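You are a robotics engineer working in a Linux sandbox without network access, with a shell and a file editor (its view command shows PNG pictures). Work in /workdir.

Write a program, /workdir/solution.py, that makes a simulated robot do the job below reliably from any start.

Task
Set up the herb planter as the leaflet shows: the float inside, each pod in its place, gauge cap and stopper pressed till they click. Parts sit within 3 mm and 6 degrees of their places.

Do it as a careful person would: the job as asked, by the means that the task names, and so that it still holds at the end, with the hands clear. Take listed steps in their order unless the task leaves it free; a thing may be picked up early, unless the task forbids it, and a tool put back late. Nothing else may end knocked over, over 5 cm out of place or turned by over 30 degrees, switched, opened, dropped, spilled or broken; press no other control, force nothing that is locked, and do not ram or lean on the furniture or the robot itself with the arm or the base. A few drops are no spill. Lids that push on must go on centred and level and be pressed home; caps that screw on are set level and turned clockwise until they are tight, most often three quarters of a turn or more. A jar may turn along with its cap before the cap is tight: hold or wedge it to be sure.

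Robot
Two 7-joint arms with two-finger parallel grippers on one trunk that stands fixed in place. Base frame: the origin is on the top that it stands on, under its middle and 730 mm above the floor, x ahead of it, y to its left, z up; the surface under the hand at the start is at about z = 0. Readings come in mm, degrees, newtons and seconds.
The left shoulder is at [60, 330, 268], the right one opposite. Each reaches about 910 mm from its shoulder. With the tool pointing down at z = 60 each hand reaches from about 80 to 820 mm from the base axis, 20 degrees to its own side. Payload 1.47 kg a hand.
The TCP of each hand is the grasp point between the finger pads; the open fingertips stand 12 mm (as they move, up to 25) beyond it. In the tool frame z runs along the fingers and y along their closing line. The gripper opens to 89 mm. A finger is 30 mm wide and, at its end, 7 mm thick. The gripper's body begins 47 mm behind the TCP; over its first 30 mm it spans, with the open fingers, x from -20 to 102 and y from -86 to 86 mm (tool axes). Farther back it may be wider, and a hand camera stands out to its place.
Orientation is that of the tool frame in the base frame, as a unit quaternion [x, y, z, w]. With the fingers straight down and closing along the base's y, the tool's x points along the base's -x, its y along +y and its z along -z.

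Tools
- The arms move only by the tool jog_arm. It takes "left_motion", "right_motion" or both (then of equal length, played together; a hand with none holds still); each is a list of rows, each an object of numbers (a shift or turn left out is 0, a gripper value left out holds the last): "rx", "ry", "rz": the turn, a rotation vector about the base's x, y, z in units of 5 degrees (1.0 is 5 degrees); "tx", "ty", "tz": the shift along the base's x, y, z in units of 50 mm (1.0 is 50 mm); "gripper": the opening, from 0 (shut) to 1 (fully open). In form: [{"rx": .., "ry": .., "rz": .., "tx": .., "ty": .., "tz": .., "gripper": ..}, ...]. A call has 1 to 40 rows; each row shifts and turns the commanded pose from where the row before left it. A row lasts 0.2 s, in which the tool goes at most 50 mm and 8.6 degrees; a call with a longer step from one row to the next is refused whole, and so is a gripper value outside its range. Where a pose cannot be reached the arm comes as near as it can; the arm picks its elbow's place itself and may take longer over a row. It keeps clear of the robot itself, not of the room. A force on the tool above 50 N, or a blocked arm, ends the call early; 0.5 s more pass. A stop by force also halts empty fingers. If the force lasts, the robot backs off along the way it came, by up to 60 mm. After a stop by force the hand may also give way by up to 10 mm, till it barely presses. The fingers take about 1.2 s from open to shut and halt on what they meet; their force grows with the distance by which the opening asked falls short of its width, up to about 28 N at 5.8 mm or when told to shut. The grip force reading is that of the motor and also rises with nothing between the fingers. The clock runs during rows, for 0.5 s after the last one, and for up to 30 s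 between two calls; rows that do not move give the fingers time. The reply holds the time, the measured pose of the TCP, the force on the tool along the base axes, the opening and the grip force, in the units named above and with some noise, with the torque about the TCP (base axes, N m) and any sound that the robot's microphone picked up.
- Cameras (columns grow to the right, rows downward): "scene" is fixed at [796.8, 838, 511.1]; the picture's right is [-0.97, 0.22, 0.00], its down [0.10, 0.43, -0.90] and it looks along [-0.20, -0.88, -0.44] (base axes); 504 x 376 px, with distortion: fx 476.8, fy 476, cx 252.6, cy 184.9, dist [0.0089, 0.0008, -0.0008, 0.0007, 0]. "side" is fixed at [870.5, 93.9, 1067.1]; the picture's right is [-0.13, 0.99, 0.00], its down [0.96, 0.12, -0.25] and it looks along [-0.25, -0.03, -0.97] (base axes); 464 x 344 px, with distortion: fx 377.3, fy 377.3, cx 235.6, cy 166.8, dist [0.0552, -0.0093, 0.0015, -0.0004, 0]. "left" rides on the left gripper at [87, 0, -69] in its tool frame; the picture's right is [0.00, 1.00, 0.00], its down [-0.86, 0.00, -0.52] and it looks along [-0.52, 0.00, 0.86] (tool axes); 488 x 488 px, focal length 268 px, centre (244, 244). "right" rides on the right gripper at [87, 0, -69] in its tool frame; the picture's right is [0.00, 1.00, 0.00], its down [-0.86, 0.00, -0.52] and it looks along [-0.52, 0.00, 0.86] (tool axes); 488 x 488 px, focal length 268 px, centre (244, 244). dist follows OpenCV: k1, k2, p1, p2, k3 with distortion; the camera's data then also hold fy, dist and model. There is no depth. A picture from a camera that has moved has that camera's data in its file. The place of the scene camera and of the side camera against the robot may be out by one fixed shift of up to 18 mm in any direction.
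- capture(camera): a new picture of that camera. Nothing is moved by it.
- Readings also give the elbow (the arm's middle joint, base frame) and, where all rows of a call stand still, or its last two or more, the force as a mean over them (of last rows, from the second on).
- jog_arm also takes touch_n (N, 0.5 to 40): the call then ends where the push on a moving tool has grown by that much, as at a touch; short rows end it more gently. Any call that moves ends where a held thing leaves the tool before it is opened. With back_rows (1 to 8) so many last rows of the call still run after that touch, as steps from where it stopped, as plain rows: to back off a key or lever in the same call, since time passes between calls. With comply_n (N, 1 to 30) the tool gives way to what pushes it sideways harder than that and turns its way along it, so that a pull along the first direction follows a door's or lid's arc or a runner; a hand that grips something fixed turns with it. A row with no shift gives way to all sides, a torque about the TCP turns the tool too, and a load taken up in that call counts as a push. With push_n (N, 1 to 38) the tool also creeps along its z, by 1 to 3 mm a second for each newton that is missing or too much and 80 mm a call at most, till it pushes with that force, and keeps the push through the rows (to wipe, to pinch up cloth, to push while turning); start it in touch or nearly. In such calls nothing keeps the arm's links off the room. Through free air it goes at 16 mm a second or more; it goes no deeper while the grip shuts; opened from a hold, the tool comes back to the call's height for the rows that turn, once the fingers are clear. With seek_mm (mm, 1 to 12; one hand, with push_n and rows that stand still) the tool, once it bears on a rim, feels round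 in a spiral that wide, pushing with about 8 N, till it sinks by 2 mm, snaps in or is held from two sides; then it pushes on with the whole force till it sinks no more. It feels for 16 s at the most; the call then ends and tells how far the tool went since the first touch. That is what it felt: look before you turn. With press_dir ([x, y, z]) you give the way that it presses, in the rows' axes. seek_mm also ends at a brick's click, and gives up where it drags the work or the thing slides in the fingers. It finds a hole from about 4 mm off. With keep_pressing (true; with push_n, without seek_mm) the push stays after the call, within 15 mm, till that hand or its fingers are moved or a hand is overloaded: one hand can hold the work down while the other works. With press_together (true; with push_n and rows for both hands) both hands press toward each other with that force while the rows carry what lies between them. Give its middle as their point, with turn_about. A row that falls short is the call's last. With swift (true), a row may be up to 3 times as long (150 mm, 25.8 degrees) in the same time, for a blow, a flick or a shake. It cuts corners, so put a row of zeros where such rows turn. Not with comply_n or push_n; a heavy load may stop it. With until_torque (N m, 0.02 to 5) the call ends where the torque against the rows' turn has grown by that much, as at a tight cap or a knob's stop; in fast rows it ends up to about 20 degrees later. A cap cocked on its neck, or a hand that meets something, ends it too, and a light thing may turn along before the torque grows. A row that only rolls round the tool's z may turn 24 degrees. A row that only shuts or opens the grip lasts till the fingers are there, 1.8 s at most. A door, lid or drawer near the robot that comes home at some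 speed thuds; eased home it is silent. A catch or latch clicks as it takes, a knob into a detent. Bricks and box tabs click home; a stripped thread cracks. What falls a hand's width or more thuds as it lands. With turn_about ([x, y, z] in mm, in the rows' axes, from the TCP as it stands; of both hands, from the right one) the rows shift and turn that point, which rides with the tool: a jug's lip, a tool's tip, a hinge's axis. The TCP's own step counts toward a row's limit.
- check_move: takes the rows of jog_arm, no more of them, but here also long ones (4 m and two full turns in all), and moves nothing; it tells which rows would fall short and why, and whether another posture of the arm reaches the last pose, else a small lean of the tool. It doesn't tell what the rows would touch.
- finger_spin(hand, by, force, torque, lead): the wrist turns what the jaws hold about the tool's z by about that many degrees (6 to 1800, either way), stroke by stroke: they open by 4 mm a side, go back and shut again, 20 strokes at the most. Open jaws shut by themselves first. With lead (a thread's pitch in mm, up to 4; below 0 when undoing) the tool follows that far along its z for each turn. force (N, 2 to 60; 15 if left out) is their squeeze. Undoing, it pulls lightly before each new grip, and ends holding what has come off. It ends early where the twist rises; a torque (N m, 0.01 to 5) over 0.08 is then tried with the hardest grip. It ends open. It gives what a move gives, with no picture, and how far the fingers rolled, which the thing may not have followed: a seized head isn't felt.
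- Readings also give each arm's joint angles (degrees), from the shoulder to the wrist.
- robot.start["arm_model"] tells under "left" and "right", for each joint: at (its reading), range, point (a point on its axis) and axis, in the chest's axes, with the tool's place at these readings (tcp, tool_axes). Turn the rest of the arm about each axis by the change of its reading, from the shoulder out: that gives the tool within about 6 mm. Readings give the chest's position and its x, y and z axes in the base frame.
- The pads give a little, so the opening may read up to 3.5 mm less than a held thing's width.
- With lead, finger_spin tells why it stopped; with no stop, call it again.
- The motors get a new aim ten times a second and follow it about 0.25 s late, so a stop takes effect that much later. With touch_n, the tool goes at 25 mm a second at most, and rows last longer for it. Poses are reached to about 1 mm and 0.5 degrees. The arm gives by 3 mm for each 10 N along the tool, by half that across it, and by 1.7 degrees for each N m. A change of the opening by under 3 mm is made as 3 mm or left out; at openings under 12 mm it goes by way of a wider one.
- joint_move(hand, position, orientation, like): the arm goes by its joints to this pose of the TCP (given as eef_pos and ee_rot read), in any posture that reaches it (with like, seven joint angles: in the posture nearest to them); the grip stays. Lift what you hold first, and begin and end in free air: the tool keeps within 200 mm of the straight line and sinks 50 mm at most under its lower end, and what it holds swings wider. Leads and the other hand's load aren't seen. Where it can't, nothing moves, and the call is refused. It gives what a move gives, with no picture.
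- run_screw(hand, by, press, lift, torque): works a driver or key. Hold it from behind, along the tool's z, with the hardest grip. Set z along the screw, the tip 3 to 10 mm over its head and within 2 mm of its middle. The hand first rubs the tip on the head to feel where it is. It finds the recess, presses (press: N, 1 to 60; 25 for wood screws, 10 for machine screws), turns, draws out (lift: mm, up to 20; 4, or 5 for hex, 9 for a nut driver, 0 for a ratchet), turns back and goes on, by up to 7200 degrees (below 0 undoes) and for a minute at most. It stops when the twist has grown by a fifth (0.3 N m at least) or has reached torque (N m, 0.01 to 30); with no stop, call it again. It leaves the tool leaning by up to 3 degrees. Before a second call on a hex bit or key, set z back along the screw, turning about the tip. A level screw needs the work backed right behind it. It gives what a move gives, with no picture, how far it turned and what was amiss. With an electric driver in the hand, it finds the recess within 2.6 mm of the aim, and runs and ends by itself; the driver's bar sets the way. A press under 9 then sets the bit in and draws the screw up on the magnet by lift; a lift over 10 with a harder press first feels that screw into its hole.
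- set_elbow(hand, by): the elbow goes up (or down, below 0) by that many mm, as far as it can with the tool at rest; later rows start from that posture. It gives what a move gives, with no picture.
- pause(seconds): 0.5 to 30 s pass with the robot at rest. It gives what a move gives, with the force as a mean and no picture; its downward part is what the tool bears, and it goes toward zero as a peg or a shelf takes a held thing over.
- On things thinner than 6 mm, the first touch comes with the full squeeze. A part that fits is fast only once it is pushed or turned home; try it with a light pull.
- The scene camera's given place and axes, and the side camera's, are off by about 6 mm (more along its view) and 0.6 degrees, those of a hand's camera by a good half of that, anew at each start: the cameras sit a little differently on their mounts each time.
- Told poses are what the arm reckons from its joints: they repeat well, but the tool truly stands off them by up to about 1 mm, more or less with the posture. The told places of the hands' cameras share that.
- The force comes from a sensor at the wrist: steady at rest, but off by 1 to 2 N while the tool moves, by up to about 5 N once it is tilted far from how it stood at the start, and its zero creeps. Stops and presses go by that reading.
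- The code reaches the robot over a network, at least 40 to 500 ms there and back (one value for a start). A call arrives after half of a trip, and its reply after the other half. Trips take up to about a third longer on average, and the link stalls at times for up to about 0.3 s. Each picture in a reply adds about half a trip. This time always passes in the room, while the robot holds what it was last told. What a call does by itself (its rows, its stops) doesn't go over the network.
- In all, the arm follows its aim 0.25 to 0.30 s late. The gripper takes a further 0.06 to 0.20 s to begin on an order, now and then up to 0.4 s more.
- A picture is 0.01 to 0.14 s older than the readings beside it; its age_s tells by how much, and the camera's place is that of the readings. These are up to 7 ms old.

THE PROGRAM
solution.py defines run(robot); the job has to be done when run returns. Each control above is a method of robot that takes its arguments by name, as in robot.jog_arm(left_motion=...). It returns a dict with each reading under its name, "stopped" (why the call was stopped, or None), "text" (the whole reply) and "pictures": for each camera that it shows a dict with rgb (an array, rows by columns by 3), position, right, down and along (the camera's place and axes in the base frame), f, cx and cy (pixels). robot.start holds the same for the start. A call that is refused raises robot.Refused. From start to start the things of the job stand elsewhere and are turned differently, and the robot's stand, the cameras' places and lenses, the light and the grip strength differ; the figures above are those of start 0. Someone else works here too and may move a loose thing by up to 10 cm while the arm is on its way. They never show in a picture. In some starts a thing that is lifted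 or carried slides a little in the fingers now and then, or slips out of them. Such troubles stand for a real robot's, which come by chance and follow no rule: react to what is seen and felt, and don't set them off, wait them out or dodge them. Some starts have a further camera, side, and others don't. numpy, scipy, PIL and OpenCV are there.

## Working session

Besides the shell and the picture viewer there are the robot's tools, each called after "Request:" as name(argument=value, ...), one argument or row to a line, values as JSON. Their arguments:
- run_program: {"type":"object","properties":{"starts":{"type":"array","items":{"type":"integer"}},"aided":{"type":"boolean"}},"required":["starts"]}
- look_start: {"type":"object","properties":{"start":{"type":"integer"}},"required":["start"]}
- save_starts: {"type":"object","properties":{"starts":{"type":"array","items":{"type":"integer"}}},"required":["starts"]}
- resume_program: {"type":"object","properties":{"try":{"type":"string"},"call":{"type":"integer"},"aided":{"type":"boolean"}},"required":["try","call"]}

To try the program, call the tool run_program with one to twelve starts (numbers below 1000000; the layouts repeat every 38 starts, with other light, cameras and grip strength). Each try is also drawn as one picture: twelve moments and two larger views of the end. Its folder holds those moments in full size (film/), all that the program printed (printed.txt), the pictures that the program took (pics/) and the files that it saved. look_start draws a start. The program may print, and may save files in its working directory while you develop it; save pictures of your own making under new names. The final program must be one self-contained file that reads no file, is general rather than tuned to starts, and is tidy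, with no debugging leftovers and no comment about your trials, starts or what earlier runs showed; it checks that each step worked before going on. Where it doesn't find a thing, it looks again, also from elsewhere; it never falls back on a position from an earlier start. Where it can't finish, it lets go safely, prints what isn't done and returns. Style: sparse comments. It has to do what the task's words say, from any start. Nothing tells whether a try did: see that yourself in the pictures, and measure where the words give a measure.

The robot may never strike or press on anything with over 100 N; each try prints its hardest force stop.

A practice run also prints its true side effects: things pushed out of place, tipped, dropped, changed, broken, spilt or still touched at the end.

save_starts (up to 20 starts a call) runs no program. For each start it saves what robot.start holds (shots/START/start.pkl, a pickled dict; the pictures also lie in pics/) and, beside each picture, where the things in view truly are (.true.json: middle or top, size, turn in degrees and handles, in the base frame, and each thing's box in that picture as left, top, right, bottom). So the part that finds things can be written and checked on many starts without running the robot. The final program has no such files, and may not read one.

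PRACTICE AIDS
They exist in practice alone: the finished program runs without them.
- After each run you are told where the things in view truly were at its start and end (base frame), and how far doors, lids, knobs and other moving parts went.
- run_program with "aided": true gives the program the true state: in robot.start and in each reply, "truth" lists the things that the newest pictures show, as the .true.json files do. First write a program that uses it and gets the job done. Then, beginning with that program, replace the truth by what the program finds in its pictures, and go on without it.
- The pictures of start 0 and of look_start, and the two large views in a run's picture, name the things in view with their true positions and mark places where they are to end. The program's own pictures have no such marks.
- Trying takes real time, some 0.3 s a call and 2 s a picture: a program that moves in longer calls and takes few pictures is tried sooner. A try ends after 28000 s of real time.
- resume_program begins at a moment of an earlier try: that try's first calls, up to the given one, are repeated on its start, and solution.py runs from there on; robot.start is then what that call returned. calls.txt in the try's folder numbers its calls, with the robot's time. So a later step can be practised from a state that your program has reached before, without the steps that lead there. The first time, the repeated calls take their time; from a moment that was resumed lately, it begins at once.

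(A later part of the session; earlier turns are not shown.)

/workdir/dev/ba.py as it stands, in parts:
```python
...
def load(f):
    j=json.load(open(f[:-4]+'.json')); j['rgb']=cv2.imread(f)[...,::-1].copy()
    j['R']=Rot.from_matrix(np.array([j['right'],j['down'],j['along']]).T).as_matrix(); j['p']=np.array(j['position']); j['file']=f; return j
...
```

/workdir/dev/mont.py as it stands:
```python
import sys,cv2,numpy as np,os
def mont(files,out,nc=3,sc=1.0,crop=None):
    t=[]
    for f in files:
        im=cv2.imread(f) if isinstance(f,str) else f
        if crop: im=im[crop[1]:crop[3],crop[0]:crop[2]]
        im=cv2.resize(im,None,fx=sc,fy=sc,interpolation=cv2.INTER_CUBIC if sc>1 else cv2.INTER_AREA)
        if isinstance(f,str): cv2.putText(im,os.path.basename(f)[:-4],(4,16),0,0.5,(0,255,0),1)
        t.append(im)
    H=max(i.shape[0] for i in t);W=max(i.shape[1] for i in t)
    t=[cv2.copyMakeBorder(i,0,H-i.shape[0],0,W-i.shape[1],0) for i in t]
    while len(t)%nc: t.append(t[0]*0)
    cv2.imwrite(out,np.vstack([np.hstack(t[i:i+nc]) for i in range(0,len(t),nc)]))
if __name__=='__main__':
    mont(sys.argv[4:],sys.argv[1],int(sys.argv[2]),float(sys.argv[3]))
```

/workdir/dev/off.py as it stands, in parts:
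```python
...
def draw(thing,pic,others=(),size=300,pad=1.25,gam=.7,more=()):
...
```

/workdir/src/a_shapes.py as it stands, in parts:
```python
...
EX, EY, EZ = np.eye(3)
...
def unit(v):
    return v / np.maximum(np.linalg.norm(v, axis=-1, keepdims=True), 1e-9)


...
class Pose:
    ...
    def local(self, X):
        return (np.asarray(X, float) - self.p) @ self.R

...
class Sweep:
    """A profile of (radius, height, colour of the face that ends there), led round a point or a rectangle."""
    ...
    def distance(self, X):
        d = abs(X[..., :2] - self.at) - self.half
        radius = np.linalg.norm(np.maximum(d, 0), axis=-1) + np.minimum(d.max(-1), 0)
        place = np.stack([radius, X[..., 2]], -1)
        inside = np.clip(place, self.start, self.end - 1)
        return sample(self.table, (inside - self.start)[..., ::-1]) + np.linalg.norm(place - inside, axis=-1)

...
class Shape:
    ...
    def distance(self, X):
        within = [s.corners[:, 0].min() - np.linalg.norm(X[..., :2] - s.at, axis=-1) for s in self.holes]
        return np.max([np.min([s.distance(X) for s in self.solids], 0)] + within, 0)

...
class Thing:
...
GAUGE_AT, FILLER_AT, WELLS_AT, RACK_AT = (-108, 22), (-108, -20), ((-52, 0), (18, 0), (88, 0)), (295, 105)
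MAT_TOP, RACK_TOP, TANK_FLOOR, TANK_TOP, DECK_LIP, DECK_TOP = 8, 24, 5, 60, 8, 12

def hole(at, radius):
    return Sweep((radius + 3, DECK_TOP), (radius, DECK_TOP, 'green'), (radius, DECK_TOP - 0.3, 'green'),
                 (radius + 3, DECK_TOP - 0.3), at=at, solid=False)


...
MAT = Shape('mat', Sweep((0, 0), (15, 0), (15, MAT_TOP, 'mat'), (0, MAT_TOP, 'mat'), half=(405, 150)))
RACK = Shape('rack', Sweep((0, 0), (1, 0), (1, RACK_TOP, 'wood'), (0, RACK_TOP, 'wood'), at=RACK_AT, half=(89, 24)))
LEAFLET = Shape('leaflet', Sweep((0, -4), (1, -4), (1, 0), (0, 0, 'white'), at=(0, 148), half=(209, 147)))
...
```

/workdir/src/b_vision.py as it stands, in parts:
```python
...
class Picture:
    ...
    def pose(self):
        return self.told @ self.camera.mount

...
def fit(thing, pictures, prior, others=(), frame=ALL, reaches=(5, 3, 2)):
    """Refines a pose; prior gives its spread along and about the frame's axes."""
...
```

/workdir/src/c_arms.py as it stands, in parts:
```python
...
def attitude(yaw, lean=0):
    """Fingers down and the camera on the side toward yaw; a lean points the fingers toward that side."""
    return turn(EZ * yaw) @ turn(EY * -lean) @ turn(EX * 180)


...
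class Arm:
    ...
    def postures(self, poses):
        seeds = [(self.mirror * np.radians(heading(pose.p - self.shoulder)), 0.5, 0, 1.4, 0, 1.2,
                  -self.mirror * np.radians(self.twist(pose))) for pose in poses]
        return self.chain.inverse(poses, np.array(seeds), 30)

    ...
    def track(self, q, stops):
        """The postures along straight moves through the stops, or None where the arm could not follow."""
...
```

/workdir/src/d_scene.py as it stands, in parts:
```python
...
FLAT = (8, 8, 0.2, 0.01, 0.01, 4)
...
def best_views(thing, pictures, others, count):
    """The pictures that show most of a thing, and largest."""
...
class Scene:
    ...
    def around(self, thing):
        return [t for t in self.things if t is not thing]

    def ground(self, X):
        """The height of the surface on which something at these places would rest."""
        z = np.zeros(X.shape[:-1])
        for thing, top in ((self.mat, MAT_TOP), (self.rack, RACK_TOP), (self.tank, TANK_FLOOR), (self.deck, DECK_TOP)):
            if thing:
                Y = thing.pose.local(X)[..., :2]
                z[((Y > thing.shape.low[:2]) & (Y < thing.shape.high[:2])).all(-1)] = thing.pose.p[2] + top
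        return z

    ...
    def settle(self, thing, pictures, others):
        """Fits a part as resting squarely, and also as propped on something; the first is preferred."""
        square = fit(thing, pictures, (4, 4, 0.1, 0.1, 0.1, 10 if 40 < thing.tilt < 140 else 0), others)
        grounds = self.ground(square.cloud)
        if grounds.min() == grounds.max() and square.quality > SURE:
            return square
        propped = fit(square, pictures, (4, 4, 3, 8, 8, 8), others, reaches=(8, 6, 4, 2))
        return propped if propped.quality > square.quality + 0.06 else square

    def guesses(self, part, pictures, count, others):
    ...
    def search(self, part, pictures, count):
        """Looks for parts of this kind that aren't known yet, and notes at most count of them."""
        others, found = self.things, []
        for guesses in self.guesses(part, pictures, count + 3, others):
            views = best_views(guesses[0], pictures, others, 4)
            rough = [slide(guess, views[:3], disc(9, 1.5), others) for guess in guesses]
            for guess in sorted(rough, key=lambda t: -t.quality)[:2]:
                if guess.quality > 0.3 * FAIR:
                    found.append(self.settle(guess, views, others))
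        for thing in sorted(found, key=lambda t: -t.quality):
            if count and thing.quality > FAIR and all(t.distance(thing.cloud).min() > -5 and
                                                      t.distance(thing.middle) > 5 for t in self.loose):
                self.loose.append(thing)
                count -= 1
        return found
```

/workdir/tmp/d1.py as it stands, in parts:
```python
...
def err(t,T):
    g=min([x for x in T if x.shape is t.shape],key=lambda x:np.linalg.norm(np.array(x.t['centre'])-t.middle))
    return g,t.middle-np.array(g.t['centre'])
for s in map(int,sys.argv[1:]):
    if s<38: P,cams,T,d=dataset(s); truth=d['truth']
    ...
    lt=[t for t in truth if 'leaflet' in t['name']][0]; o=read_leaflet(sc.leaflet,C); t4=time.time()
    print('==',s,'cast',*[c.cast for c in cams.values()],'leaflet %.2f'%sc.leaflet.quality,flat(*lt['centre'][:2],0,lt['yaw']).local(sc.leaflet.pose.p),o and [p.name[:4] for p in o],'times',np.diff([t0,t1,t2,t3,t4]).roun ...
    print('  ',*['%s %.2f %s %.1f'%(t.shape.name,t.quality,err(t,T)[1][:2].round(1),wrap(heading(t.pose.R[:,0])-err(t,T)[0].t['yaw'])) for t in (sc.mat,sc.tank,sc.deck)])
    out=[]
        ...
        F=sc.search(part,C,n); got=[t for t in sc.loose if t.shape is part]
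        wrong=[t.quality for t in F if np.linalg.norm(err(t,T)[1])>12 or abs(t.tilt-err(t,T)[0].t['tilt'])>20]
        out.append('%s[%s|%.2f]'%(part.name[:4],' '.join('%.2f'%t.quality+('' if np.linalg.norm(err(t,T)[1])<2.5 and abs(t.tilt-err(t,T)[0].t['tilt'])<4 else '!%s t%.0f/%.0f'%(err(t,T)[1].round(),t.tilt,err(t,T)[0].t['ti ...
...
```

Request:
run_program(
  starts=[121,136,145,150,165,178],
  aided=true,
)

```text
start 121: the program ran to its end; ended at 142 s after 74 calls; force stops 0; side effects: none; picture: runs/012_start121/film.png
truly, at the start (base frame, mm): level float middle [692.0, 101.0, 48.0], turned -52.0 degrees; green planter deck middle [649.0, -325.0, 18.0], turned -91.0 degrees; black net pot middle [527.0, -400.0, 36.0], turned -108.0 degrees; purple basil pod middle [532.0, 295.0, 47.0], turned -98.0 degrees; clear dome middle [546.0, 232.0, 34.0], turned -20.0 degrees; black net pot middle [495.0, -317.0, 36.0], turned 90.0 degrees; yellow mint pod middle [388.0, 269.0, 39.0], turned 76.0 degrees; clear dome middle [622.0, 227.0, 34.0], turned 87.0 degrees; black net pot middle [495.0, -229.0, 36.0], turned 90.0 degrees; orange thyme pod middle [616.0, 70.0, 47.0], turned -170.0 degrees; clear dome middle [717.0, 381.0, 34.0], turned 113.0 degrees; gauge cap middle [711.0, 257.0, 21.0], turned 82.0 degrees; blue filler stopper middle [692.0, -13.0, 19.0], turned 107.0 degrees; herb planter leaflet middle [243.0, -116.0, 133.0], turned 89.0 degrees; white planter tank middle [495.0, -25.0, 38.0], turned 90.0 degrees; brown potting mat middle [585.0, -25.0, 12.0], turned 90.0 degrees
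truly, at the end (base frame, mm): level float middle [692.0, 101.0, 48.0], turned -52.0 degrees; green planter deck middle [649.0, -325.0, 18.0], turned -91.0 degrees; black net pot middle [527.0, -400.0, 36.0], turned -108.0 degrees; purple basil pod middle [532.0, 295.0, 47.0], turned -98.0 degrees; clear dome middle [546.0, 232.0, 34.0], turned -20.0 degrees; black net pot middle [495.0, -317.0, 36.0], turned 90.0 degrees; yellow mint pod middle [388.0, 269.0, 39.0], turned 76.0 degrees; clear dome middle [622.0, 227.0, 34.0], turned 87.0 degrees; black net pot middle [495.0, -229.0, 36.0], turned 90.0 degrees; orange thyme pod middle [616.0, 70.0, 47.0], turned -170.0 degrees; clear dome middle [717.0, 381.0, 34.0], turned 113.0 degrees; gauge cap middle [711.0, 257.0, 21.0], turned 82.0 degrees; blue filler stopper middle [692.0, -13.0, 19.0], turned 107.0 degrees; herb planter leaflet middle [247.0, -120.0, 133.0], turned 90.0 degrees; platter middle [390.0, -345.0, -127.0], turned 90.0 degrees

start 136: the program ran to its end; ended at 123 s after 74 calls; force stops 0; side effects: none; picture: runs/012_start136/film.png
truly, at the start (base frame, mm): level float middle [721.0, 166.0, 48.0], turned 55.0 degrees; green planter deck middle [645.0, -240.0, 18.0], turned 90.0 degrees; black net pot middle [545.0, -367.0, 36.0], turned 1.0 degrees; purple basil pod middle [537.0, 333.0, 47.0], turned -6.0 degrees; clear dome middle [619.0, 127.0, 34.0], turned 146.0 degrees; black net pot middle [516.0, -278.0, 36.0], turned -16.0 degrees; yellow mint pod middle [372.0, 295.0, 16.0], turned 90.0 degrees; clear dome middle [633.0, 13.0, 34.0], turned 7.0 degrees; black net pot middle [468.0, -162.0, 36.0], turned -113.0 degrees; orange thyme pod middle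 [637.0, 302.0, 47.0], turned -19.0 degrees; clear dome middle [662.0, 432.0, 34.0], turned -72.0 degrees; gauge cap middle [692.0, 98.0, 21.0], turned 148.0 degrees; blue filler stopper middle [701.0, 353.0, 19.0], turned -156.0 degrees; herb planter leaflet middle [282.0, 8.0, 133.0], turned 91.0 degrees; white planter tank middle [495.0, 25.0, 38.0], turned 90.0 degrees; brown potting mat middle [585.0, 25.0, 12.0], turned 90.0 degrees
truly, at the end (base frame, mm): level float middle [721.0, 166.0, 48.0], turned 55.0 degrees; green planter deck middle [645.0, -240.0, 18.0], turned 90.0 degrees; black net pot middle [545.0, -367.0, 36.0], turned 1.0 degrees; purple basil pod middle [537.0, 333.0, 47.0], turned -6.0 degrees; clear dome middle [619.0, 127.0, 34.0], turned 146.0 degrees; black net pot middle [516.0, -278.0, 36.0], turned -16.0 degrees; yellow mint pod middle [372.0, 295.0, 16.0], turned 90.0 degrees; clear dome middle [633.0, 13.0, 34.0], turned 7.0 degrees; black net pot middle [468.0, -162.0, 36.0], turned -113.0 degrees; orange thyme pod middle [637.0, 302.0, 47.0], turned -19.0 degrees; clear dome middle [662.0, 432.0, 34.0], turned -72.0 degrees; gauge cap middle [692.0, 98.0, 21.0], turned 148.0 degrees; blue filler stopper middle [701.0, 353.0, 19.0], turned -156.0 degrees

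start 145: the program ran to its end; ended at 131 s after 74 calls; force stops 0; side effects: none; picture: runs/012_start145/film.png
truly, at the start (base frame, mm): level float middle [730.0, -211.0, 48.0], turned -148.0 degrees; green planter deck middle [645.0, -290.0, 18.0], turned 90.0 degrees; black net pot middle [525.0, -406.0, 36.0], turned 73.0 degrees; purple basil pod middle [719.0, 103.0, 47.0], turned -136.0 degrees; clear dome middle [605.0, 167.0, 34.0], turned 42.0 degrees; black net pot middle [504.0, -317.0, 36.0], turned -99.0 degrees; yellow mint pod middle [289.0, 362.0, 39.0], turned 49.0 degrees; clear dome middle [601.0, 257.0, 34.0], turned -177.0 degrees; black net pot middle [619.0, -95.0, 36.0], turned -75.0 degrees; orange thyme pod middle [520.0, 261.0, 47.0], turned 22.0 degrees; clear dome middle [674.0, 409.0, 31.0], turned -104.0 degrees; gauge cap middle [706.0, 194.0, 21.0], turned 172.0 degrees; blue filler stopper middle [728.0, 289.0, 19.0], turned -65.0 degrees; herb planter leaflet middle [246.0, -119.0, 133.0], turned 92.0 degrees; white planter tank middle [495.0, -25.0, 38.0], turned 90.0 degrees; brown potting mat middle [585.0, -25.0, 12.0], turned 90.0 degrees
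truly, at the end (base frame, mm): level float middle [730.0, -211.0, 48.0], turned -148.0 degrees; green planter deck middle [645.0, -290.0, 18.0], turned 90.0 degrees; black net pot middle [525.0, -406.0, 36.0], turned 73.0 degrees; purple basil pod middle [719.0, 103.0, 47.0], turned -136.0 degrees; clear dome middle [605.0, 167.0, 34.0], turned 42.0 degrees; black net pot middle [504.0, -317.0, 36.0], turned -99.0 degrees; yellow mint pod middle [289.0, 362.0, 39.0], turned 49.0 degrees; clear dome middle [601.0, 257.0, 34.0], turned -177.0 degrees; black net pot middle [619.0, -95.0, 36.0], turned -75.0 degrees; orange thyme pod middle [520.0, 261.0, 47.0], turned 22.0 degrees; clear dome middle [674.0, 409.0, 31.0], turned -104.0 degrees; gauge cap middle [706.0, 194.0, 21.0], turned 172.0 degrees; blue filler stopper middle [728.0, 289.0, 19.0], turned -65.0 degrees; herb planter leaflet middle [246.0, -119.0, 133.0], turned 92.0 degrees; platter middle [390.0, -345.0, -127.0], turned 90.0 degrees

start 150: the program ran to its end; ended at 150 s after 83 calls; force stops 0; side effects: none; picture: runs/012_start150/film.png
truly, at the start (base frame, mm): level float middle [691.0, -197.0, 48.0], turned -53.0 degrees; green planter deck middle [610.0, -329.0, 18.0], turned -91.0 degrees; black net pot middle [499.0, -390.0, 36.0], turned 77.0 degrees; purple basil pod middle [687.0, 207.0, 47.0], turned -33.0 degrees; clear dome middle [637.0, -80.0, 34.0], turned -82.0 degrees; black net pot middle [480.0, -298.0, 36.0], turned -3.0 degrees; yellow mint pod middle [274.0, 271.0, 39.0], turned -125.0 degrees; clear dome middle [606.0, 233.0, 34.0], turned 64.0 degrees; black net pot middle [495.0, -229.0, 36.0], turned 90.0 degrees; orange thyme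 pod middle [480.0, 210.0, 47.0], turned 90.0 degrees; clear dome middle [695.0, 353.0, 34.0], turned -105.0 degrees; gauge cap middle [711.0, 123.0, 21.0], turned 23.0 degrees; blue filler stopper middle [659.0, 39.0, 19.0], turned 121.0 degrees; white planter tank middle [495.0, -25.0, 38.0], turned 90.0 degrees; herb planter leaflet middle [277.0, -108.0, 133.0], turned 83.0 degrees; brown potting mat middle [585.0, -25.0, 12.0], turned 90.0 degrees
truly, at the end (base frame, mm): level float middle [691.0, -197.0, 48.0], turned -53.0 degrees; green planter deck middle [610.0, -329.0, 18.0], turned -91.0 degrees; black net pot middle [499.0, -390.0, 36.0], turned 77.0 degrees; purple basil pod middle [687.0, 207.0, 47.0], turned -33.0 degrees; clear dome middle [637.0, -80.0, 34.0], turned -82.0 degrees; black net pot middle [480.0, -298.0, 36.0], turned -3.0 degrees; yellow mint pod middle [274.0, 271.0, 39.0], turned -125.0 degrees; clear dome middle [606.0, 233.0, 34.0], turned 64.0 degrees; black net pot middle [495.0, -229.0, 36.0], turned 90.0 degrees; orange thyme pod middle [480.0, 210.0, 47.0], turned 90.0 degrees; clear dome middle [695.0, 353.0, 34.0], turned -105.0 degrees; gauge cap middle [711.0, 123.0, 21.0], turned 23.0 degrees; blue filler stopper middle [659.0, 39.0, 19.0], turned 121.0 degrees; herb planter leaflet middle [277.0, -108.0, 133.0], turned 83.0 degrees

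start 165: the program ran to its end; ended at 139 s after 80 calls; force stops 0; side effects: none; picture: runs/012_start165/film.png
truly, at the start (base frame, mm): level float middle [682.0, -47.0, 48.0], turned -53.0 degrees; green planter deck middle [645.0, -290.0, 18.0], turned 90.0 degrees; black net pot middle [547.0, -403.0, 36.0], turned -88.0 degrees; purple basil pod middle [689.0, 222.0, 47.0], turned -37.0 degrees; clear dome middle [560.0, 216.0, 34.0], turned 175.0 degrees; black net pot middle [468.0, -347.0, 36.0], turned -91.0 degrees; yellow mint pod middle [433.0, 199.0, 47.0], turned -175.0 degrees; clear dome middle [625.0, 265.0, 34.0], turned 90.0 degrees; black net pot middle [594.0, -77.0, 36.0], turned -76.0 degrees; orange thyme pod middle [630.0, 138.0, 47.0], turned 19.0 degrees; clear dome middle [589.0, 390.0, 34.0], turned 62.0 degrees; gauge cap middle [736.0, -50.0, 21.0], turned 37.0 degrees; blue filler stopper middle [739.0, -171.0, 19.0], turned -16.0 degrees; herb planter leaflet middle [276.0, -125.0, 133.0], turned 84.0 degrees; white planter tank middle [495.0, -25.0, 38.0], turned 90.0 degrees; brown potting mat middle [585.0, -25.0, 12.0], turned 90.0 degrees
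truly, at the end (base frame, mm): level float middle [682.0, -47.0, 48.0], turned -53.0 degrees; green planter deck middle [645.0, -290.0, 18.0], turned 90.0 degrees; black net pot middle [547.0, -403.0, 36.0], turned -88.0 degrees; purple basil pod middle [689.0, 222.0, 47.0], turned -37.0 degrees; clear dome middle [560.0, 216.0, 34.0], turned 175.0 degrees; black net pot middle [468.0, -347.0, 36.0], turned -91.0 degrees; yellow mint pod middle [433.0, 199.0, 47.0], turned -175.0 degrees; clear dome middle [625.0, 265.0, 34.0], turned 90.0 degrees; black net pot middle [594.0, -77.0, 36.0], turned -76.0 degrees; orange thyme pod middle [630.0, 138.0, 47.0], turned 19.0 degrees; clear dome middle [589.0, 390.0, 34.0], turned 62.0 degrees; gauge cap middle [736.0, -50.0, 21.0], turned 37.0 degrees; blue filler stopper middle [739.0, -171.0, 19.0], turned -16.0 degrees; herb planter leaflet middle [287.0, -131.0, 133.0], turned 87.0 degrees; platter middle [390.0, -345.0, -127.0], turned 90.0 degrees

start 178: the program ran to its end; ended at 131 s after 83 calls; force stops 0; side effects: none; picture: runs/012_start178/film.png
truly, at the start (base frame, mm): level float middle [663.0, 19.0, 48.0], turned 105.0 degrees; green planter deck middle [645.0, -290.0, 18.0], turned 90.0 degrees; black net pot middle [536.0, -438.0, 36.0], turned -168.0 degrees; purple basil pod middle [556.0, 287.0, 47.0], turned 49.0 degrees; clear dome middle [593.0, 23.0, 34.0], turned 4.0 degrees; black net pot middle [488.0, -355.0, 36.0], turned 173.0 degrees; yellow mint pod middle [429.0, 330.0, 47.0], turned -1.0 degrees; clear dome middle [625.0, 265.0, 34.0], turned 90.0 degrees; black net pot middle [637.0, -98.0, 36.0], turned 108.0 degrees; orange thyme pod middle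 [600.0, 209.0, 47.0], turned 3.0 degrees; clear dome middle [666.0, 407.0, 31.0], turned 134.0 degrees; gauge cap middle [651.0, -33.0, 21.0], turned 94.0 degrees; blue filler stopper middle [713.0, 167.0, 19.0], turned -167.0 degrees; white planter tank middle [495.0, -25.0, 38.0], turned 90.0 degrees; brown potting mat middle [585.0, -25.0, 12.0], turned 90.0 degrees; herb planter leaflet middle [222.0, -86.0, 133.0], turned 88.0 degrees
truly, at the end (base frame, mm): level float middle [663.0, 19.0, 48.0], turned 105.0 degrees; green planter deck middle [645.0, -290.0, 18.0], turned 90.0 degrees; black net pot middle [536.0, -438.0, 36.0], turned -168.0 degrees; purple basil pod middle [556.0, 287.0, 47.0], turned 49.0 degrees; clear dome middle [593.0, 23.0, 34.0], turned 4.0 degrees; black net pot middle [488.0, -355.0, 36.0], turned 173.0 degrees; yellow mint pod middle [429.0, 330.0, 47.0], turned -1.0 degrees; clear dome middle [625.0, 265.0, 34.0], turned 90.0 degrees; black net pot middle [637.0, -98.0, 36.0], turned 108.0 degrees; orange thyme pod middle [600.0, 209.0, 47.0], turned 3.0 degrees; clear dome middle [666.0, 407.0, 31.0], turned 134.0 degrees; gauge cap middle [651.0, -33.0, 21.0], turned 94.0 degrees; blue filler stopper middle [713.0, 167.0, 19.0], turned -167.0 degrees; herb planter leaflet middle [238.0, -97.0, 133.0], turned 93.0 degrees
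```

```bash
cd /workdir
python - <<'EOF'
import pickle,numpy as np
for s in (121,165,178):
    L=pickle.load(open(f'runs/012_start{s}/log.pkl','rb')); last=None
    for i,p in enumerate(L):
        t=[t['centre'] for t in p['truth'] if 'leaflet' in t['name']]
        if t and t!=last: print(s,i,p['hand'],p['tag'],p['tool'][0],t,'prev',L[i-1]['tool'][0]); last=t
EOF
grep -n -i "stopp\|fell" runs/012_start178/printed.txt | head -3; sed -n 1,12p runs/012_start178/calls.txt | tr '\n' ';'; python tmp/d1.py 121 136 145 150 165 178
```

```text
121 0 left survey [378.9 440.2 270. ] [[243.0, -116.0, 133.0]] prev [687.  -11.8 138. ]
121 19 right calib [483.7 -14.1 268.4] [[247.0, -120.0, 133.0]] prev [707.  260.2 139.4]
165 0 left survey [379.9 439.6 269.7] [[276.0, -125.0, 133.0]] prev [731.5 -48.3 141. ]
165 27 right close [731.5 -48.3 141. ] [[287.0, -131.0, 133.0]] prev [593.4 -76.7 156.5]
178 1 left survey [379.8 259.7 270.1] [[222.0, -86.0, 133.0]] prev [379.8 440.  269.7]
178 10 right survey [ 589.5 -260.6  270.1] [[223.0, -87.0, 133.0]] prev [590.7 -80.  270.1]
178 12 left calib [482.7 -35.6 268.5] [[231.0, -92.0, 133.0]] prev [ 590.2 -440.2  270.2]
178 20 right calib [484.1 -13.9 269.2] [[237.0, -96.0, 133.0]] prev [661.4 405.6 150.5]
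178 23 right calib [513.4  44.  121.4] [[238.0, -97.0, 133.0]] prev [484.7 -39.7 259.2]
1 1.2 s jog_arm;2 4.3 s joint_move;3 5.5 s jog_arm;4 8.9 s joint_move;5 10.3 s jog_arm;6 10.4 s capture;7 12.5 s jog_arm;8 12.6 s capture;9 14.7 s jog_arm;10 14.8 s capture;11 16.9 s jog_arm;12 17.0 s capture;== 121 cast [-0.02 -0.03] [-0.01 -0.04] leaflet 0.62 [  0.1  -95.81   1.86] ['basi', 'mint', 'thym'] times [1.3 1.5 2.2 4.7]
   mat 0.33 [-0.5 -0.7] -0.1 tank 0.46 [ 0.5 -1. ] -0.1 deck 0.41 [ 0.4 -1.3] -0.3
   stop[0.60|0.59] basi[0.51|0.10] mint[0.44|0.29] thym[0.52|0.18] floa[0.63|0.21] net [0.59 0.55 0.43|0.41] gaug[0.54|0.29] dome[0.71![  0.   0. -11.] t178/0 0.58 0.52|0.71] 24s
== 136 cast [ 0.03 -0.09] [0.04 0.  ] leaflet 0.46 [ -4.51 -92.33   1.74] ['basi', 'mint', 'thym'] times [1.2 1.4 2.1 4.3]
   mat 0.23 [1.2 0.7] 0.9 tank 0.31 [-0.2  0. ] -0.0 deck 0.79 [-0.4  0.2] -0.0
   stop[0.63|0.60] basi[0.58|0.11] mint[0.69|0.23] thym[0.67|0.20] floa[0.64|0.16] net [0.67 0.52 0.52|0.38] gaug[0.60|0.36] dome[0.74 0.67 0.67|0.69] 24s
== 145 cast [ 0.09 -0.07] [ 0.07 -0.05] leaflet 0.62 [ -2.33 -94.8    1.99] ['basi', 'mint', 'thym'] times [1.3 1.5 2.3 4.5]
   mat 0.36 [-2.  0.] 0.2 tank 0.50 [-0.4  0.2] 0.1 deck 0.86 [-0.3  0.5] 0.1
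   stop[0.61|0.58] basi[0.51|0.15] mint[0.35|0.11] thym[0.40|0.16] floa[0.67|0.21] net [0.63 0.56 0.53|0.38] gaug[0.43|0.16] dome[0.67 0.62 0.53![ -2.  -1. -10.] t171/14|0.66] 23s
== 150 cast [ 0.06 -0.04] [ 0.07 -0.04] leaflet 0.66 [ -0.75 -95.04   1.91] ['basi', 'mint', 'thym'] times [1.4 1.7 2.4 4.6]
   mat 0.40 [ 0.1 -1.3] -0.1 tank 0.50 [ 0.6 -0.7] -0.0 deck 0.90 [ 0.4 -0.8] 0.3
   stop[0.67|0.65] basi[0.53|0.00] mint[0.32|0.22] thym[ MISSING|0.11] floa[0.66|0.19] net [0.58 0.58 0.42|0.37] gaug[0.50|0.27] dome[0.70 0.70 0.69|0.69] 24s
== 165 cast [ 0.03 -0.02] [ 0.02 -0.03] leaflet 0.57 [ -0.78 -96.14   2.16] ['basi', 'mint', 'thym'] times [1.2 1.5 2.2 4.3]
   mat 0.42 [ 2.4 -0.6] -0.3 tank 0.46 [0.8 0. ] 0.1 deck 0.68 [0.7 0.2] 0.1
   stop[0.58|0.54] basi[0.54|0.09] mint[0.45|0.22] thym[0.50|0.14] floa[0.67|0.21] net [0.69 0.65 0.57|0.41] gaug[0.49|0.18] dome[0.63 0.58 0.57|0.62] 23s
== 178 cast [-0.01  0.  ] [ 0.   -0.02] leaflet 0.53 [  1.34 -98.31   2.08] ['basi', 'mint', 'thym'] times [1.2 1.4 1.9 4.3]
   mat 0.29 [-0.6  1. ] 0.8 tank 0.34 [0.5 0.1] 0.0 deck 0.83 [ 0.3 -0. ] -0.0
   stop[0.54|0.53] basi[0.40|0.10] mint[0.40|0.12] thym[0.47|0.11] floa[0.65|0.19] net [0.59 0.51 0.49|0.35] gaug[0.36|0.23] dome[0.66![  0.  -1. -15.] t179/0 0.60 0.54![  0.  -4. -12.] t166/15|0.66] 21s
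```

```bash
cd /workdir; ls runs/012_start178/film runs/012_start165/film | tr '\n' ' '; grep -n capture runs/012_start178/calls.txt | cut -d' ' -f2 | tr '\n' ' '; python -c "
import glob,sys
sys.path.insert(0,'dev')
from mont import mont
f=sorted(glob.glob('runs/012_start178/film/*.png')); g=sorted(glob.glob('runs/012_start165/film/*.png'))
mont([f[0],f[3],f[4],f[5],f[8],g[10]],'tmp/a.png',3)"
```

```text
runs/012_start165/film: 00_0s.png 01_11s.png 02_22s.png 03_34s.png 04_44s.png 05_55s.png 06_71s.png 07_82s.png 08_96s.png 09_109s.png 10_127s.png 11_139s.png  runs/012_start178/film: 00_0s.png 01_13s.png 02_25s.png 03_32s.png 04_47s.png 05_58s.png 06_71s.png 07_83s.png 08_96s.png 09_102s.png 10_121s.png 11_131s.png 10.4 12.6 14.8 17.0 19.0 21.2 25.5 27.7 29.9 32.1 34.3 36.3 44.1 48.5 53.4 57.8 63.1 71.9 76.4 80.2 87.9 92.0 97.2 102.1 107.0 114.5 117.9 122.2 126.8 
```

View /workdir/tmp/a.png

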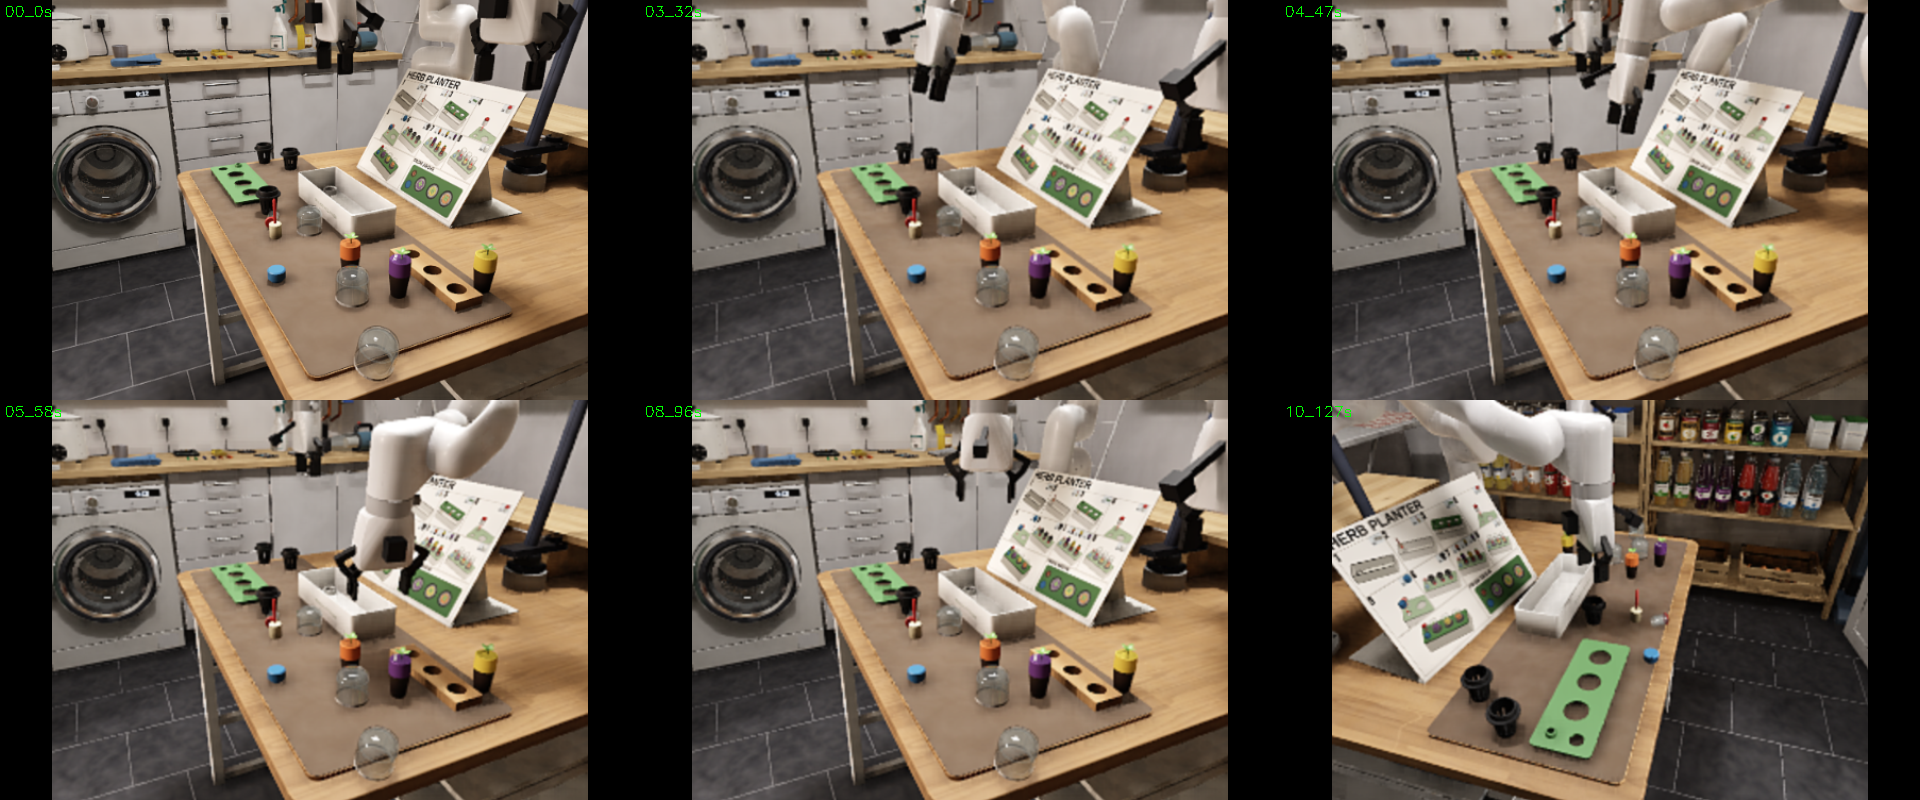

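```bash
cd /workdir; cat > tmp/j1.py <<'EOF'
exec(open('dev/off.py').read())
st=pickle.load(open('shots/0/start.pkl','rb')); a=Arm(None,dict(st),'right')
for s in (178,165,121):
    L=pickle.load(open(f'runs/012_start{s}/log.pkl','rb')); cur=Pose((400,-430,340),attitude(0,15)); q=a.postures([cur])[0][0]; print(s); prev='survey'
    for i,p in enumerate(L):
        if p['hand']!='right': continue
        g=Pose(*p['tool']); stops=[cur,g]
        if p['tag']=='calib' and prev=='survey': stops=[cur,Pose((*cur.p[:2],220),cur.R),Pose((400,-430,260),attitude(0)),g]
        r=a.track(q,stops); prev=p['tag']
        if r is None: print('lost'); q=a.postures([g])[0][0]
        else: q=r[-1]
        cur=g; print(i,p['tag'],g.p.round(),np.degrees(q).round(),[t['centre'][:2] for t in p['truth'] if 'leaflet' in t['name']])
EOF
python tmp/j1.py
```

```text
178
6 survey [ 380. -440.  270.] [-19. -39.  -3. 148.   4.  57. -23.] [[222.0, -86.0]]
7 survey [ 380. -260.  270.] [ -9. -45.  19. 150.  14.  59.   1.] [[222.0, -86.0]]
8 survey [380. -81. 270.] [ -8. -33.  44. 135.  17.  57.  26.] [[222.0, -86.0]]
9 survey [591. -80. 270.] [-23.  19.  58.  99. -28.  60.  44.] [[222.0, -86.0]]
10 survey [ 590. -261.  270.] [-52.   1.  60. 114.  -4.  51.  10.] [[223.0, -87.0]]
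11 survey [ 590. -440.  270.] [-62.   3.  50. 112.   2.  51. -13.] []
20 calib [484. -14. 269.] [-74. -51.  85.  97.  43.  84.  53.] [[237.0, -96.0]]
21 calib [ 452. -123.  122.] [-61. -45.  88. 135.  52.  51.   9.] [[237.0, -96.0]]
22 calib [485. -40. 259.] [-63. -21.  87. 112.  30.  62. -42.] [[237.0, -96.0]]
23 calib [513.  44. 121.] [-105.  -37.  132.   97.   42.   62. -103.] [[238.0, -97.0]]
24 calib [521. -28. 219.] [-116.  -29.  137.   86.   24.   82. -158.] [[238.0, -97.0]]
25 close [ 535. -438.  157.] [-123.  -28.  103.  118.   32.   60.  -47.] []
26 close [ 488. -355.  156.] [-90. -23.  83. 131.  28.  56. -42.] [[238.0, -97.0]]
27 close [633. -97. 156.] [-101.  -50.  109.   97.   46.   56.   15.] [[238.0, -97.0]]
28 close [649. -37. 140.] [-120.  -43.  132.   89.   48.   55.  -55.] [[238.0, -97.0]]
165
6 survey [ 380. -440.  270.] [-19. -39.  -3. 148.   4.  57. -23.] [[276.0, -125.0]]
7 survey [ 379. -260.  270.] [ -9. -45.  19. 150.  14.  59.   1.] [[276.0, -125.0]]
8 survey [380. -80. 270.] [ -9. -32.  44. 135.  16.  57.  26.] [[276.0, -125.0]]
9 survey [590. -80. 271.] [-22.  19.  58.  99. -28.  60.  44.] [[276.0, -125.0]]
10 survey [ 590. -260.  270.] [-52.   1.  61. 114.  -4.  51.  11.] [[276.0, -125.0]]
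11 survey [ 590. -440.  270.] [-62.   3.  50. 113.   1.  51. -13.] []
21 calib [484. -14. 269.] [-74. -51.  85.  97.  42.  84.  53.] [[276.0, -125.0]]
22 calib [ 452. -122.  123.] [-61. -45.  88. 134.  51.  51.  10.] [[276.0, -125.0]]
23 calib [486. -39. 258.] [-64. -21.  88. 112.  30.  62. -42.] [[276.0, -125.0]]
24 calib [513.  44. 122.] [-105.  -37.  132.   97.   42.   62. -102.] [[276.0, -125.0]]
25 calib [520. -27. 219.] [-116.  -29.  137.   87.   24.   82. -158.] [[276.0, -125.0]]
26 close [593. -77. 156.] [-108.  -45.  116.   91.   43.   71.  -41.] [[276.0, -125.0]]
27 close [732. -48. 141.] [-125.  -69.  112.   55.   53.   72.   30.] [[287.0, -131.0]]
121
6 survey [ 380. -440.  270.] [-19. -39.  -3. 148.   4.  57. -23.] [[243.0, -116.0]]
7 survey [ 380. -260.  270.] [ -9. -45.  19. 150.  14.  59.   1.] [[243.0, -116.0]]
8 survey [380. -80. 270.] [ -9. -32.  44. 135.  17.  57.  26.] [[243.0, -116.0]]
9 survey [591. -80. 270.] [-22.  19.  58.  99. -28.  60.  44.] [[243.0, -116.0]]
10 survey [ 589. -260.  270.] [-51.   0.  60. 114.  -3.  51.  10.] [[243.0, -116.0]]
11 survey [ 590. -440.  270.] [-62.   3.  50. 112.   1.  51. -13.] []
19 calib [484. -14. 268.] [-74. -50.  85.  97.  42.  83.  54.] [[247.0, -120.0]]
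20 calib [ 452. -123.  122.] [-62. -44.  89. 134.  51.  51.  10.] [[247.0, -120.0]]
21 calib [485. -39. 259.] [-64. -21.  88. 112.  29.  62. -42.] [[247.0, -120.0]]
22 calib [513.  44. 122.] [-106.  -37.  133.   97.   42.   62. -102.] [[247.0, -120.0]]
23 calib [520. -27. 220.] [-116.  -29.  137.   86.   24.   82. -157.] [[247.0, -120.0]]
24 close [ 527. -400.  156.] [-114.  -25.  100.  122.   29.   57.  -20.] [[247.0, -120.0]]
25 close [687. -12. 138.] [-117.  -57.  124.   73.   42.   59.   15.] [[247.0, -120.0]]
```

```bash
cd /workdir
python - <<'EOF'
s=open('src/a_shapes.py').read()
s=s.replace('''def hole(at, radius):
    return Sweep((radius + 3, DECK_TOP), (radius, DECK_TOP, 'green'), (radius, DECK_TOP - 0.3, 'green'),
                 (radius + 3, DECK_TOP - 0.3), at=at, solid=False)''','''def hole(at, radius, top=DECK_TOP, colour='green'):
    return Sweep((radius + 3, top), (radius, top, colour), (radius, top - 0.3, colour), (radius + 3, top - 0.3),
                 at=at, solid=False)''')
s=s.replace("at=RACK_AT, half=(89, 24)))","at=RACK_AT, half=(89, 24)),\n             *[hole(np.add(RACK_AT, (u, 0)), 14, RACK_TOP, 'wood') for u in (-60, 0, 60)])")
open('src/a_shapes.py','w').write(s)
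s=open('src/d_scene.py').read()
s=s.replace('''                Y = thing.pose.local(X)[..., :2]
                z[((Y > thing.shape.low[:2]) & (Y < thing.shape.high[:2])).all(-1)] = thing.pose.p[2] + top
''','''                Y = thing.pose.local(X * (1, 1, 0) + EZ * thing.pose.p[2]) * (1, 1, 0) + EZ * (top - 1)
                z[thing.shape.distance(Y) < 0] = thing.pose.p[2] + top
''')
s=s.replace('''        return propped if propped.quality > square.quality + 0.06 else square
''','''        X = propped.cloud
        rests = -2 < (X[:, 2] - self.ground(X + unit(propped.middle - X) * 3)).min() < 3
        return propped if rests and propped.quality > square.quality + 0.04 else square
''')
s=s.replace("for thing in sorted(found, key=lambda t: -t.quality):","for thing in sorted(found, key=lambda t: 0.08 * t.tilt / 180 - t.quality):")
open('src/d_scene.py','w').write(s)
s=open('tmp/d1.py').read()
s=s.replace("wrong=[t.quality for t in F if np.linalg.norm(err(t,T)[1])>12 or abs(t.tilt-err(t,T)[0].t['tilt'])>20]","wrong=[t.quality for t in F if np.linalg.norm(err(t,T)[1])>45]; W=[t for t in F if t.quality in wrong]\n        if W and max(wrong)>.25: w=max(W,key=lambda t:t.quality); I.append(draw(w,best_views(w,C,[],1)[0],size=240))\n        for t in got:\n            if t.quality<.42: I2.append(draw(t,best_views(t,C,sc.around(t),1)[0],size=240))")
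s=s.replace("for s in map(","I=[];I2=[]\nfor s in map(").replace("    print('==',s","    sc.mat=fit(sc.mat,S,FLAT); sc.rack=Thing(RACK,sc.mat.pose)\n    if 0: print('==',s").replace("    print('  ',*['%s","    print(s,*['%s")
s+="mont((I+I2)[:32],'tmp/a.png',8); print(len(I),len(I2))\n"
open('tmp/d1.py','w').write(s)
EOF
python tmp/d1.py 5 8 11 16 121 136 145 150 165 178
```

```text
5 mat 0.55 [0.7 1.4] 0.1 tank 0.72 [0.1 0.6] 0.0 deck 0.84 [0. 1.] 0.0
   stop[0.63|0.00] basi[0.57|0.00] mint[0.66|0.08] thym[0.60|0.34] floa[0.60|0.25] net [0.61 0.60 0.58|0.19] gaug[0.63|0.08] dome[0.74 0.64 0.61|0.37] 21s
8 mat 0.48 [-0.2 -0.2] 0.1 tank 0.61 [0.3 0.1] -0.0 deck 0.88 [ 0.1 -0. ] -0.0
   stop[0.68|0.00] basi[0.64|0.00] mint[0.49|0.15] thym[0.45|0.14] floa[0.67|0.28] net [0.68 0.66 0.63|0.13] gaug[0.45|0.20] dome[0.68 0.65 0.39![ 1.  1. -5.] t0/15|0.37] 23s
11 mat 0.60 [-0.1  0.3] 0.2 tank 0.62 [0.3 0.4] 0.0 deck 0.85 [0.3 0.3] -0.0
   stop[0.69|0.00] basi[0.51|0.18] mint[0.61|0.16] thym[0.58![-1.  0.  3.] t0/0|0.19] floa[0.60|0.19] net [0.72 0.60 0.54|0.22] gaug[0.50|0.26] dome[0.69 0.68 0.68|0.33] 21s
16 mat 0.47 [ 0.4 -0.1] 0.1 tank 0.55 [0.3 0.2] -0.1 deck 0.78 [-0.1  0.1] 0.1
   stop[0.55|0.00] basi[0.48|0.00] mint[0.32|0.12] thym[0.52|0.15] floa[0.60|0.15] net [0.56 0.52 0.50|0.20] gaug[0.42|0.11] dome[0.66![ 2. -1. -2.] t0/0 0.65 MISSING|0.28] 20s
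121 mat 0.51 [1. 0.] 0.1 tank 0.46 [ 0.5 -1. ] -0.1 deck 0.41 [ 0.4 -1.3] -0.3
   stop[0.62|0.00] basi[0.51|0.00] mint[0.44|0.29] thym[0.52|0.18] floa[0.64|0.21] net [0.60 0.56 0.44|0.21] gaug[0.54|0.06] dome[0.67 0.61 0.53|0.37] 25s
136 mat 0.55 [0.7 0.1] -0.0 tank 0.31 [-0.2  0. ] -0.0 deck 0.79 [-0.4  0.2] -0.0
   stop[0.62|0.00] basi[0.59|0.00] mint[0.69|0.10] thym[0.67|0.20] floa[0.64|0.16] net [0.67 0.52 0.51|0.12] gaug[0.60|0.20] dome[0.74 0.66 0.66|0.32] 25s
145 mat 0.45 [0.2 0.9] 0.2 tank 0.50 [-0.4  0.2] 0.1 deck 0.86 [-0.3  0.5] 0.1
   stop[0.62|0.00] basi[0.52|0.15] mint[0.35|0.11] thym[0.39|0.15] floa[0.66|0.21] net [0.64 0.57 0.53|0.17] gaug[0.42|0.12] dome[0.66 0.62 0.50![-2.  2. -5.] t0/14|0.35] 24s
150 mat 0.52 [ 0.7 -0. ] 0.1 tank 0.50 [ 0.6 -0.7] -0.0 deck 0.90 [ 0.4 -0.8] 0.3
   stop[0.67|0.00] basi[0.52|0.00] mint[0.32|0.22] thym[0.38|0.13] floa[0.65|0.19] net [0.59 0.58 0.42|0.20] gaug[0.50|0.14] dome[0.69 0.69 0.69|0.41] 25s
165 mat 0.49 [0.9 0.4] 0.1 tank 0.46 [0.8 0. ] 0.1 deck 0.68 [0.7 0.2] 0.1
   stop[0.59|0.00] basi[0.59|0.07] mint[0.46|0.22] thym[0.51|0.14] floa[0.66|0.21] net [0.69 0.65 0.59|0.16] gaug[0.48|0.00] dome[0.64 0.60 0.59|0.39] 25s
178 mat 0.36 [ 0.  -0.2] -0.1 tank 0.34 [0.5 0.1] 0.0 deck 0.83 [ 0.3 -0. ] -0.0
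   stop[0.54|0.00] basi[0.42|0.00] mint[0.41|0.05] thym[0.46|0.11] floa[0.61|0.18] net [0.59 0.52 0.51|0.17] gaug[0.36|0.08] dome[0.65 0.54![2. 1. 0.] t7/0 0.42![-0.  2. -6.] t0/15|0.33] 21s
14 11
```

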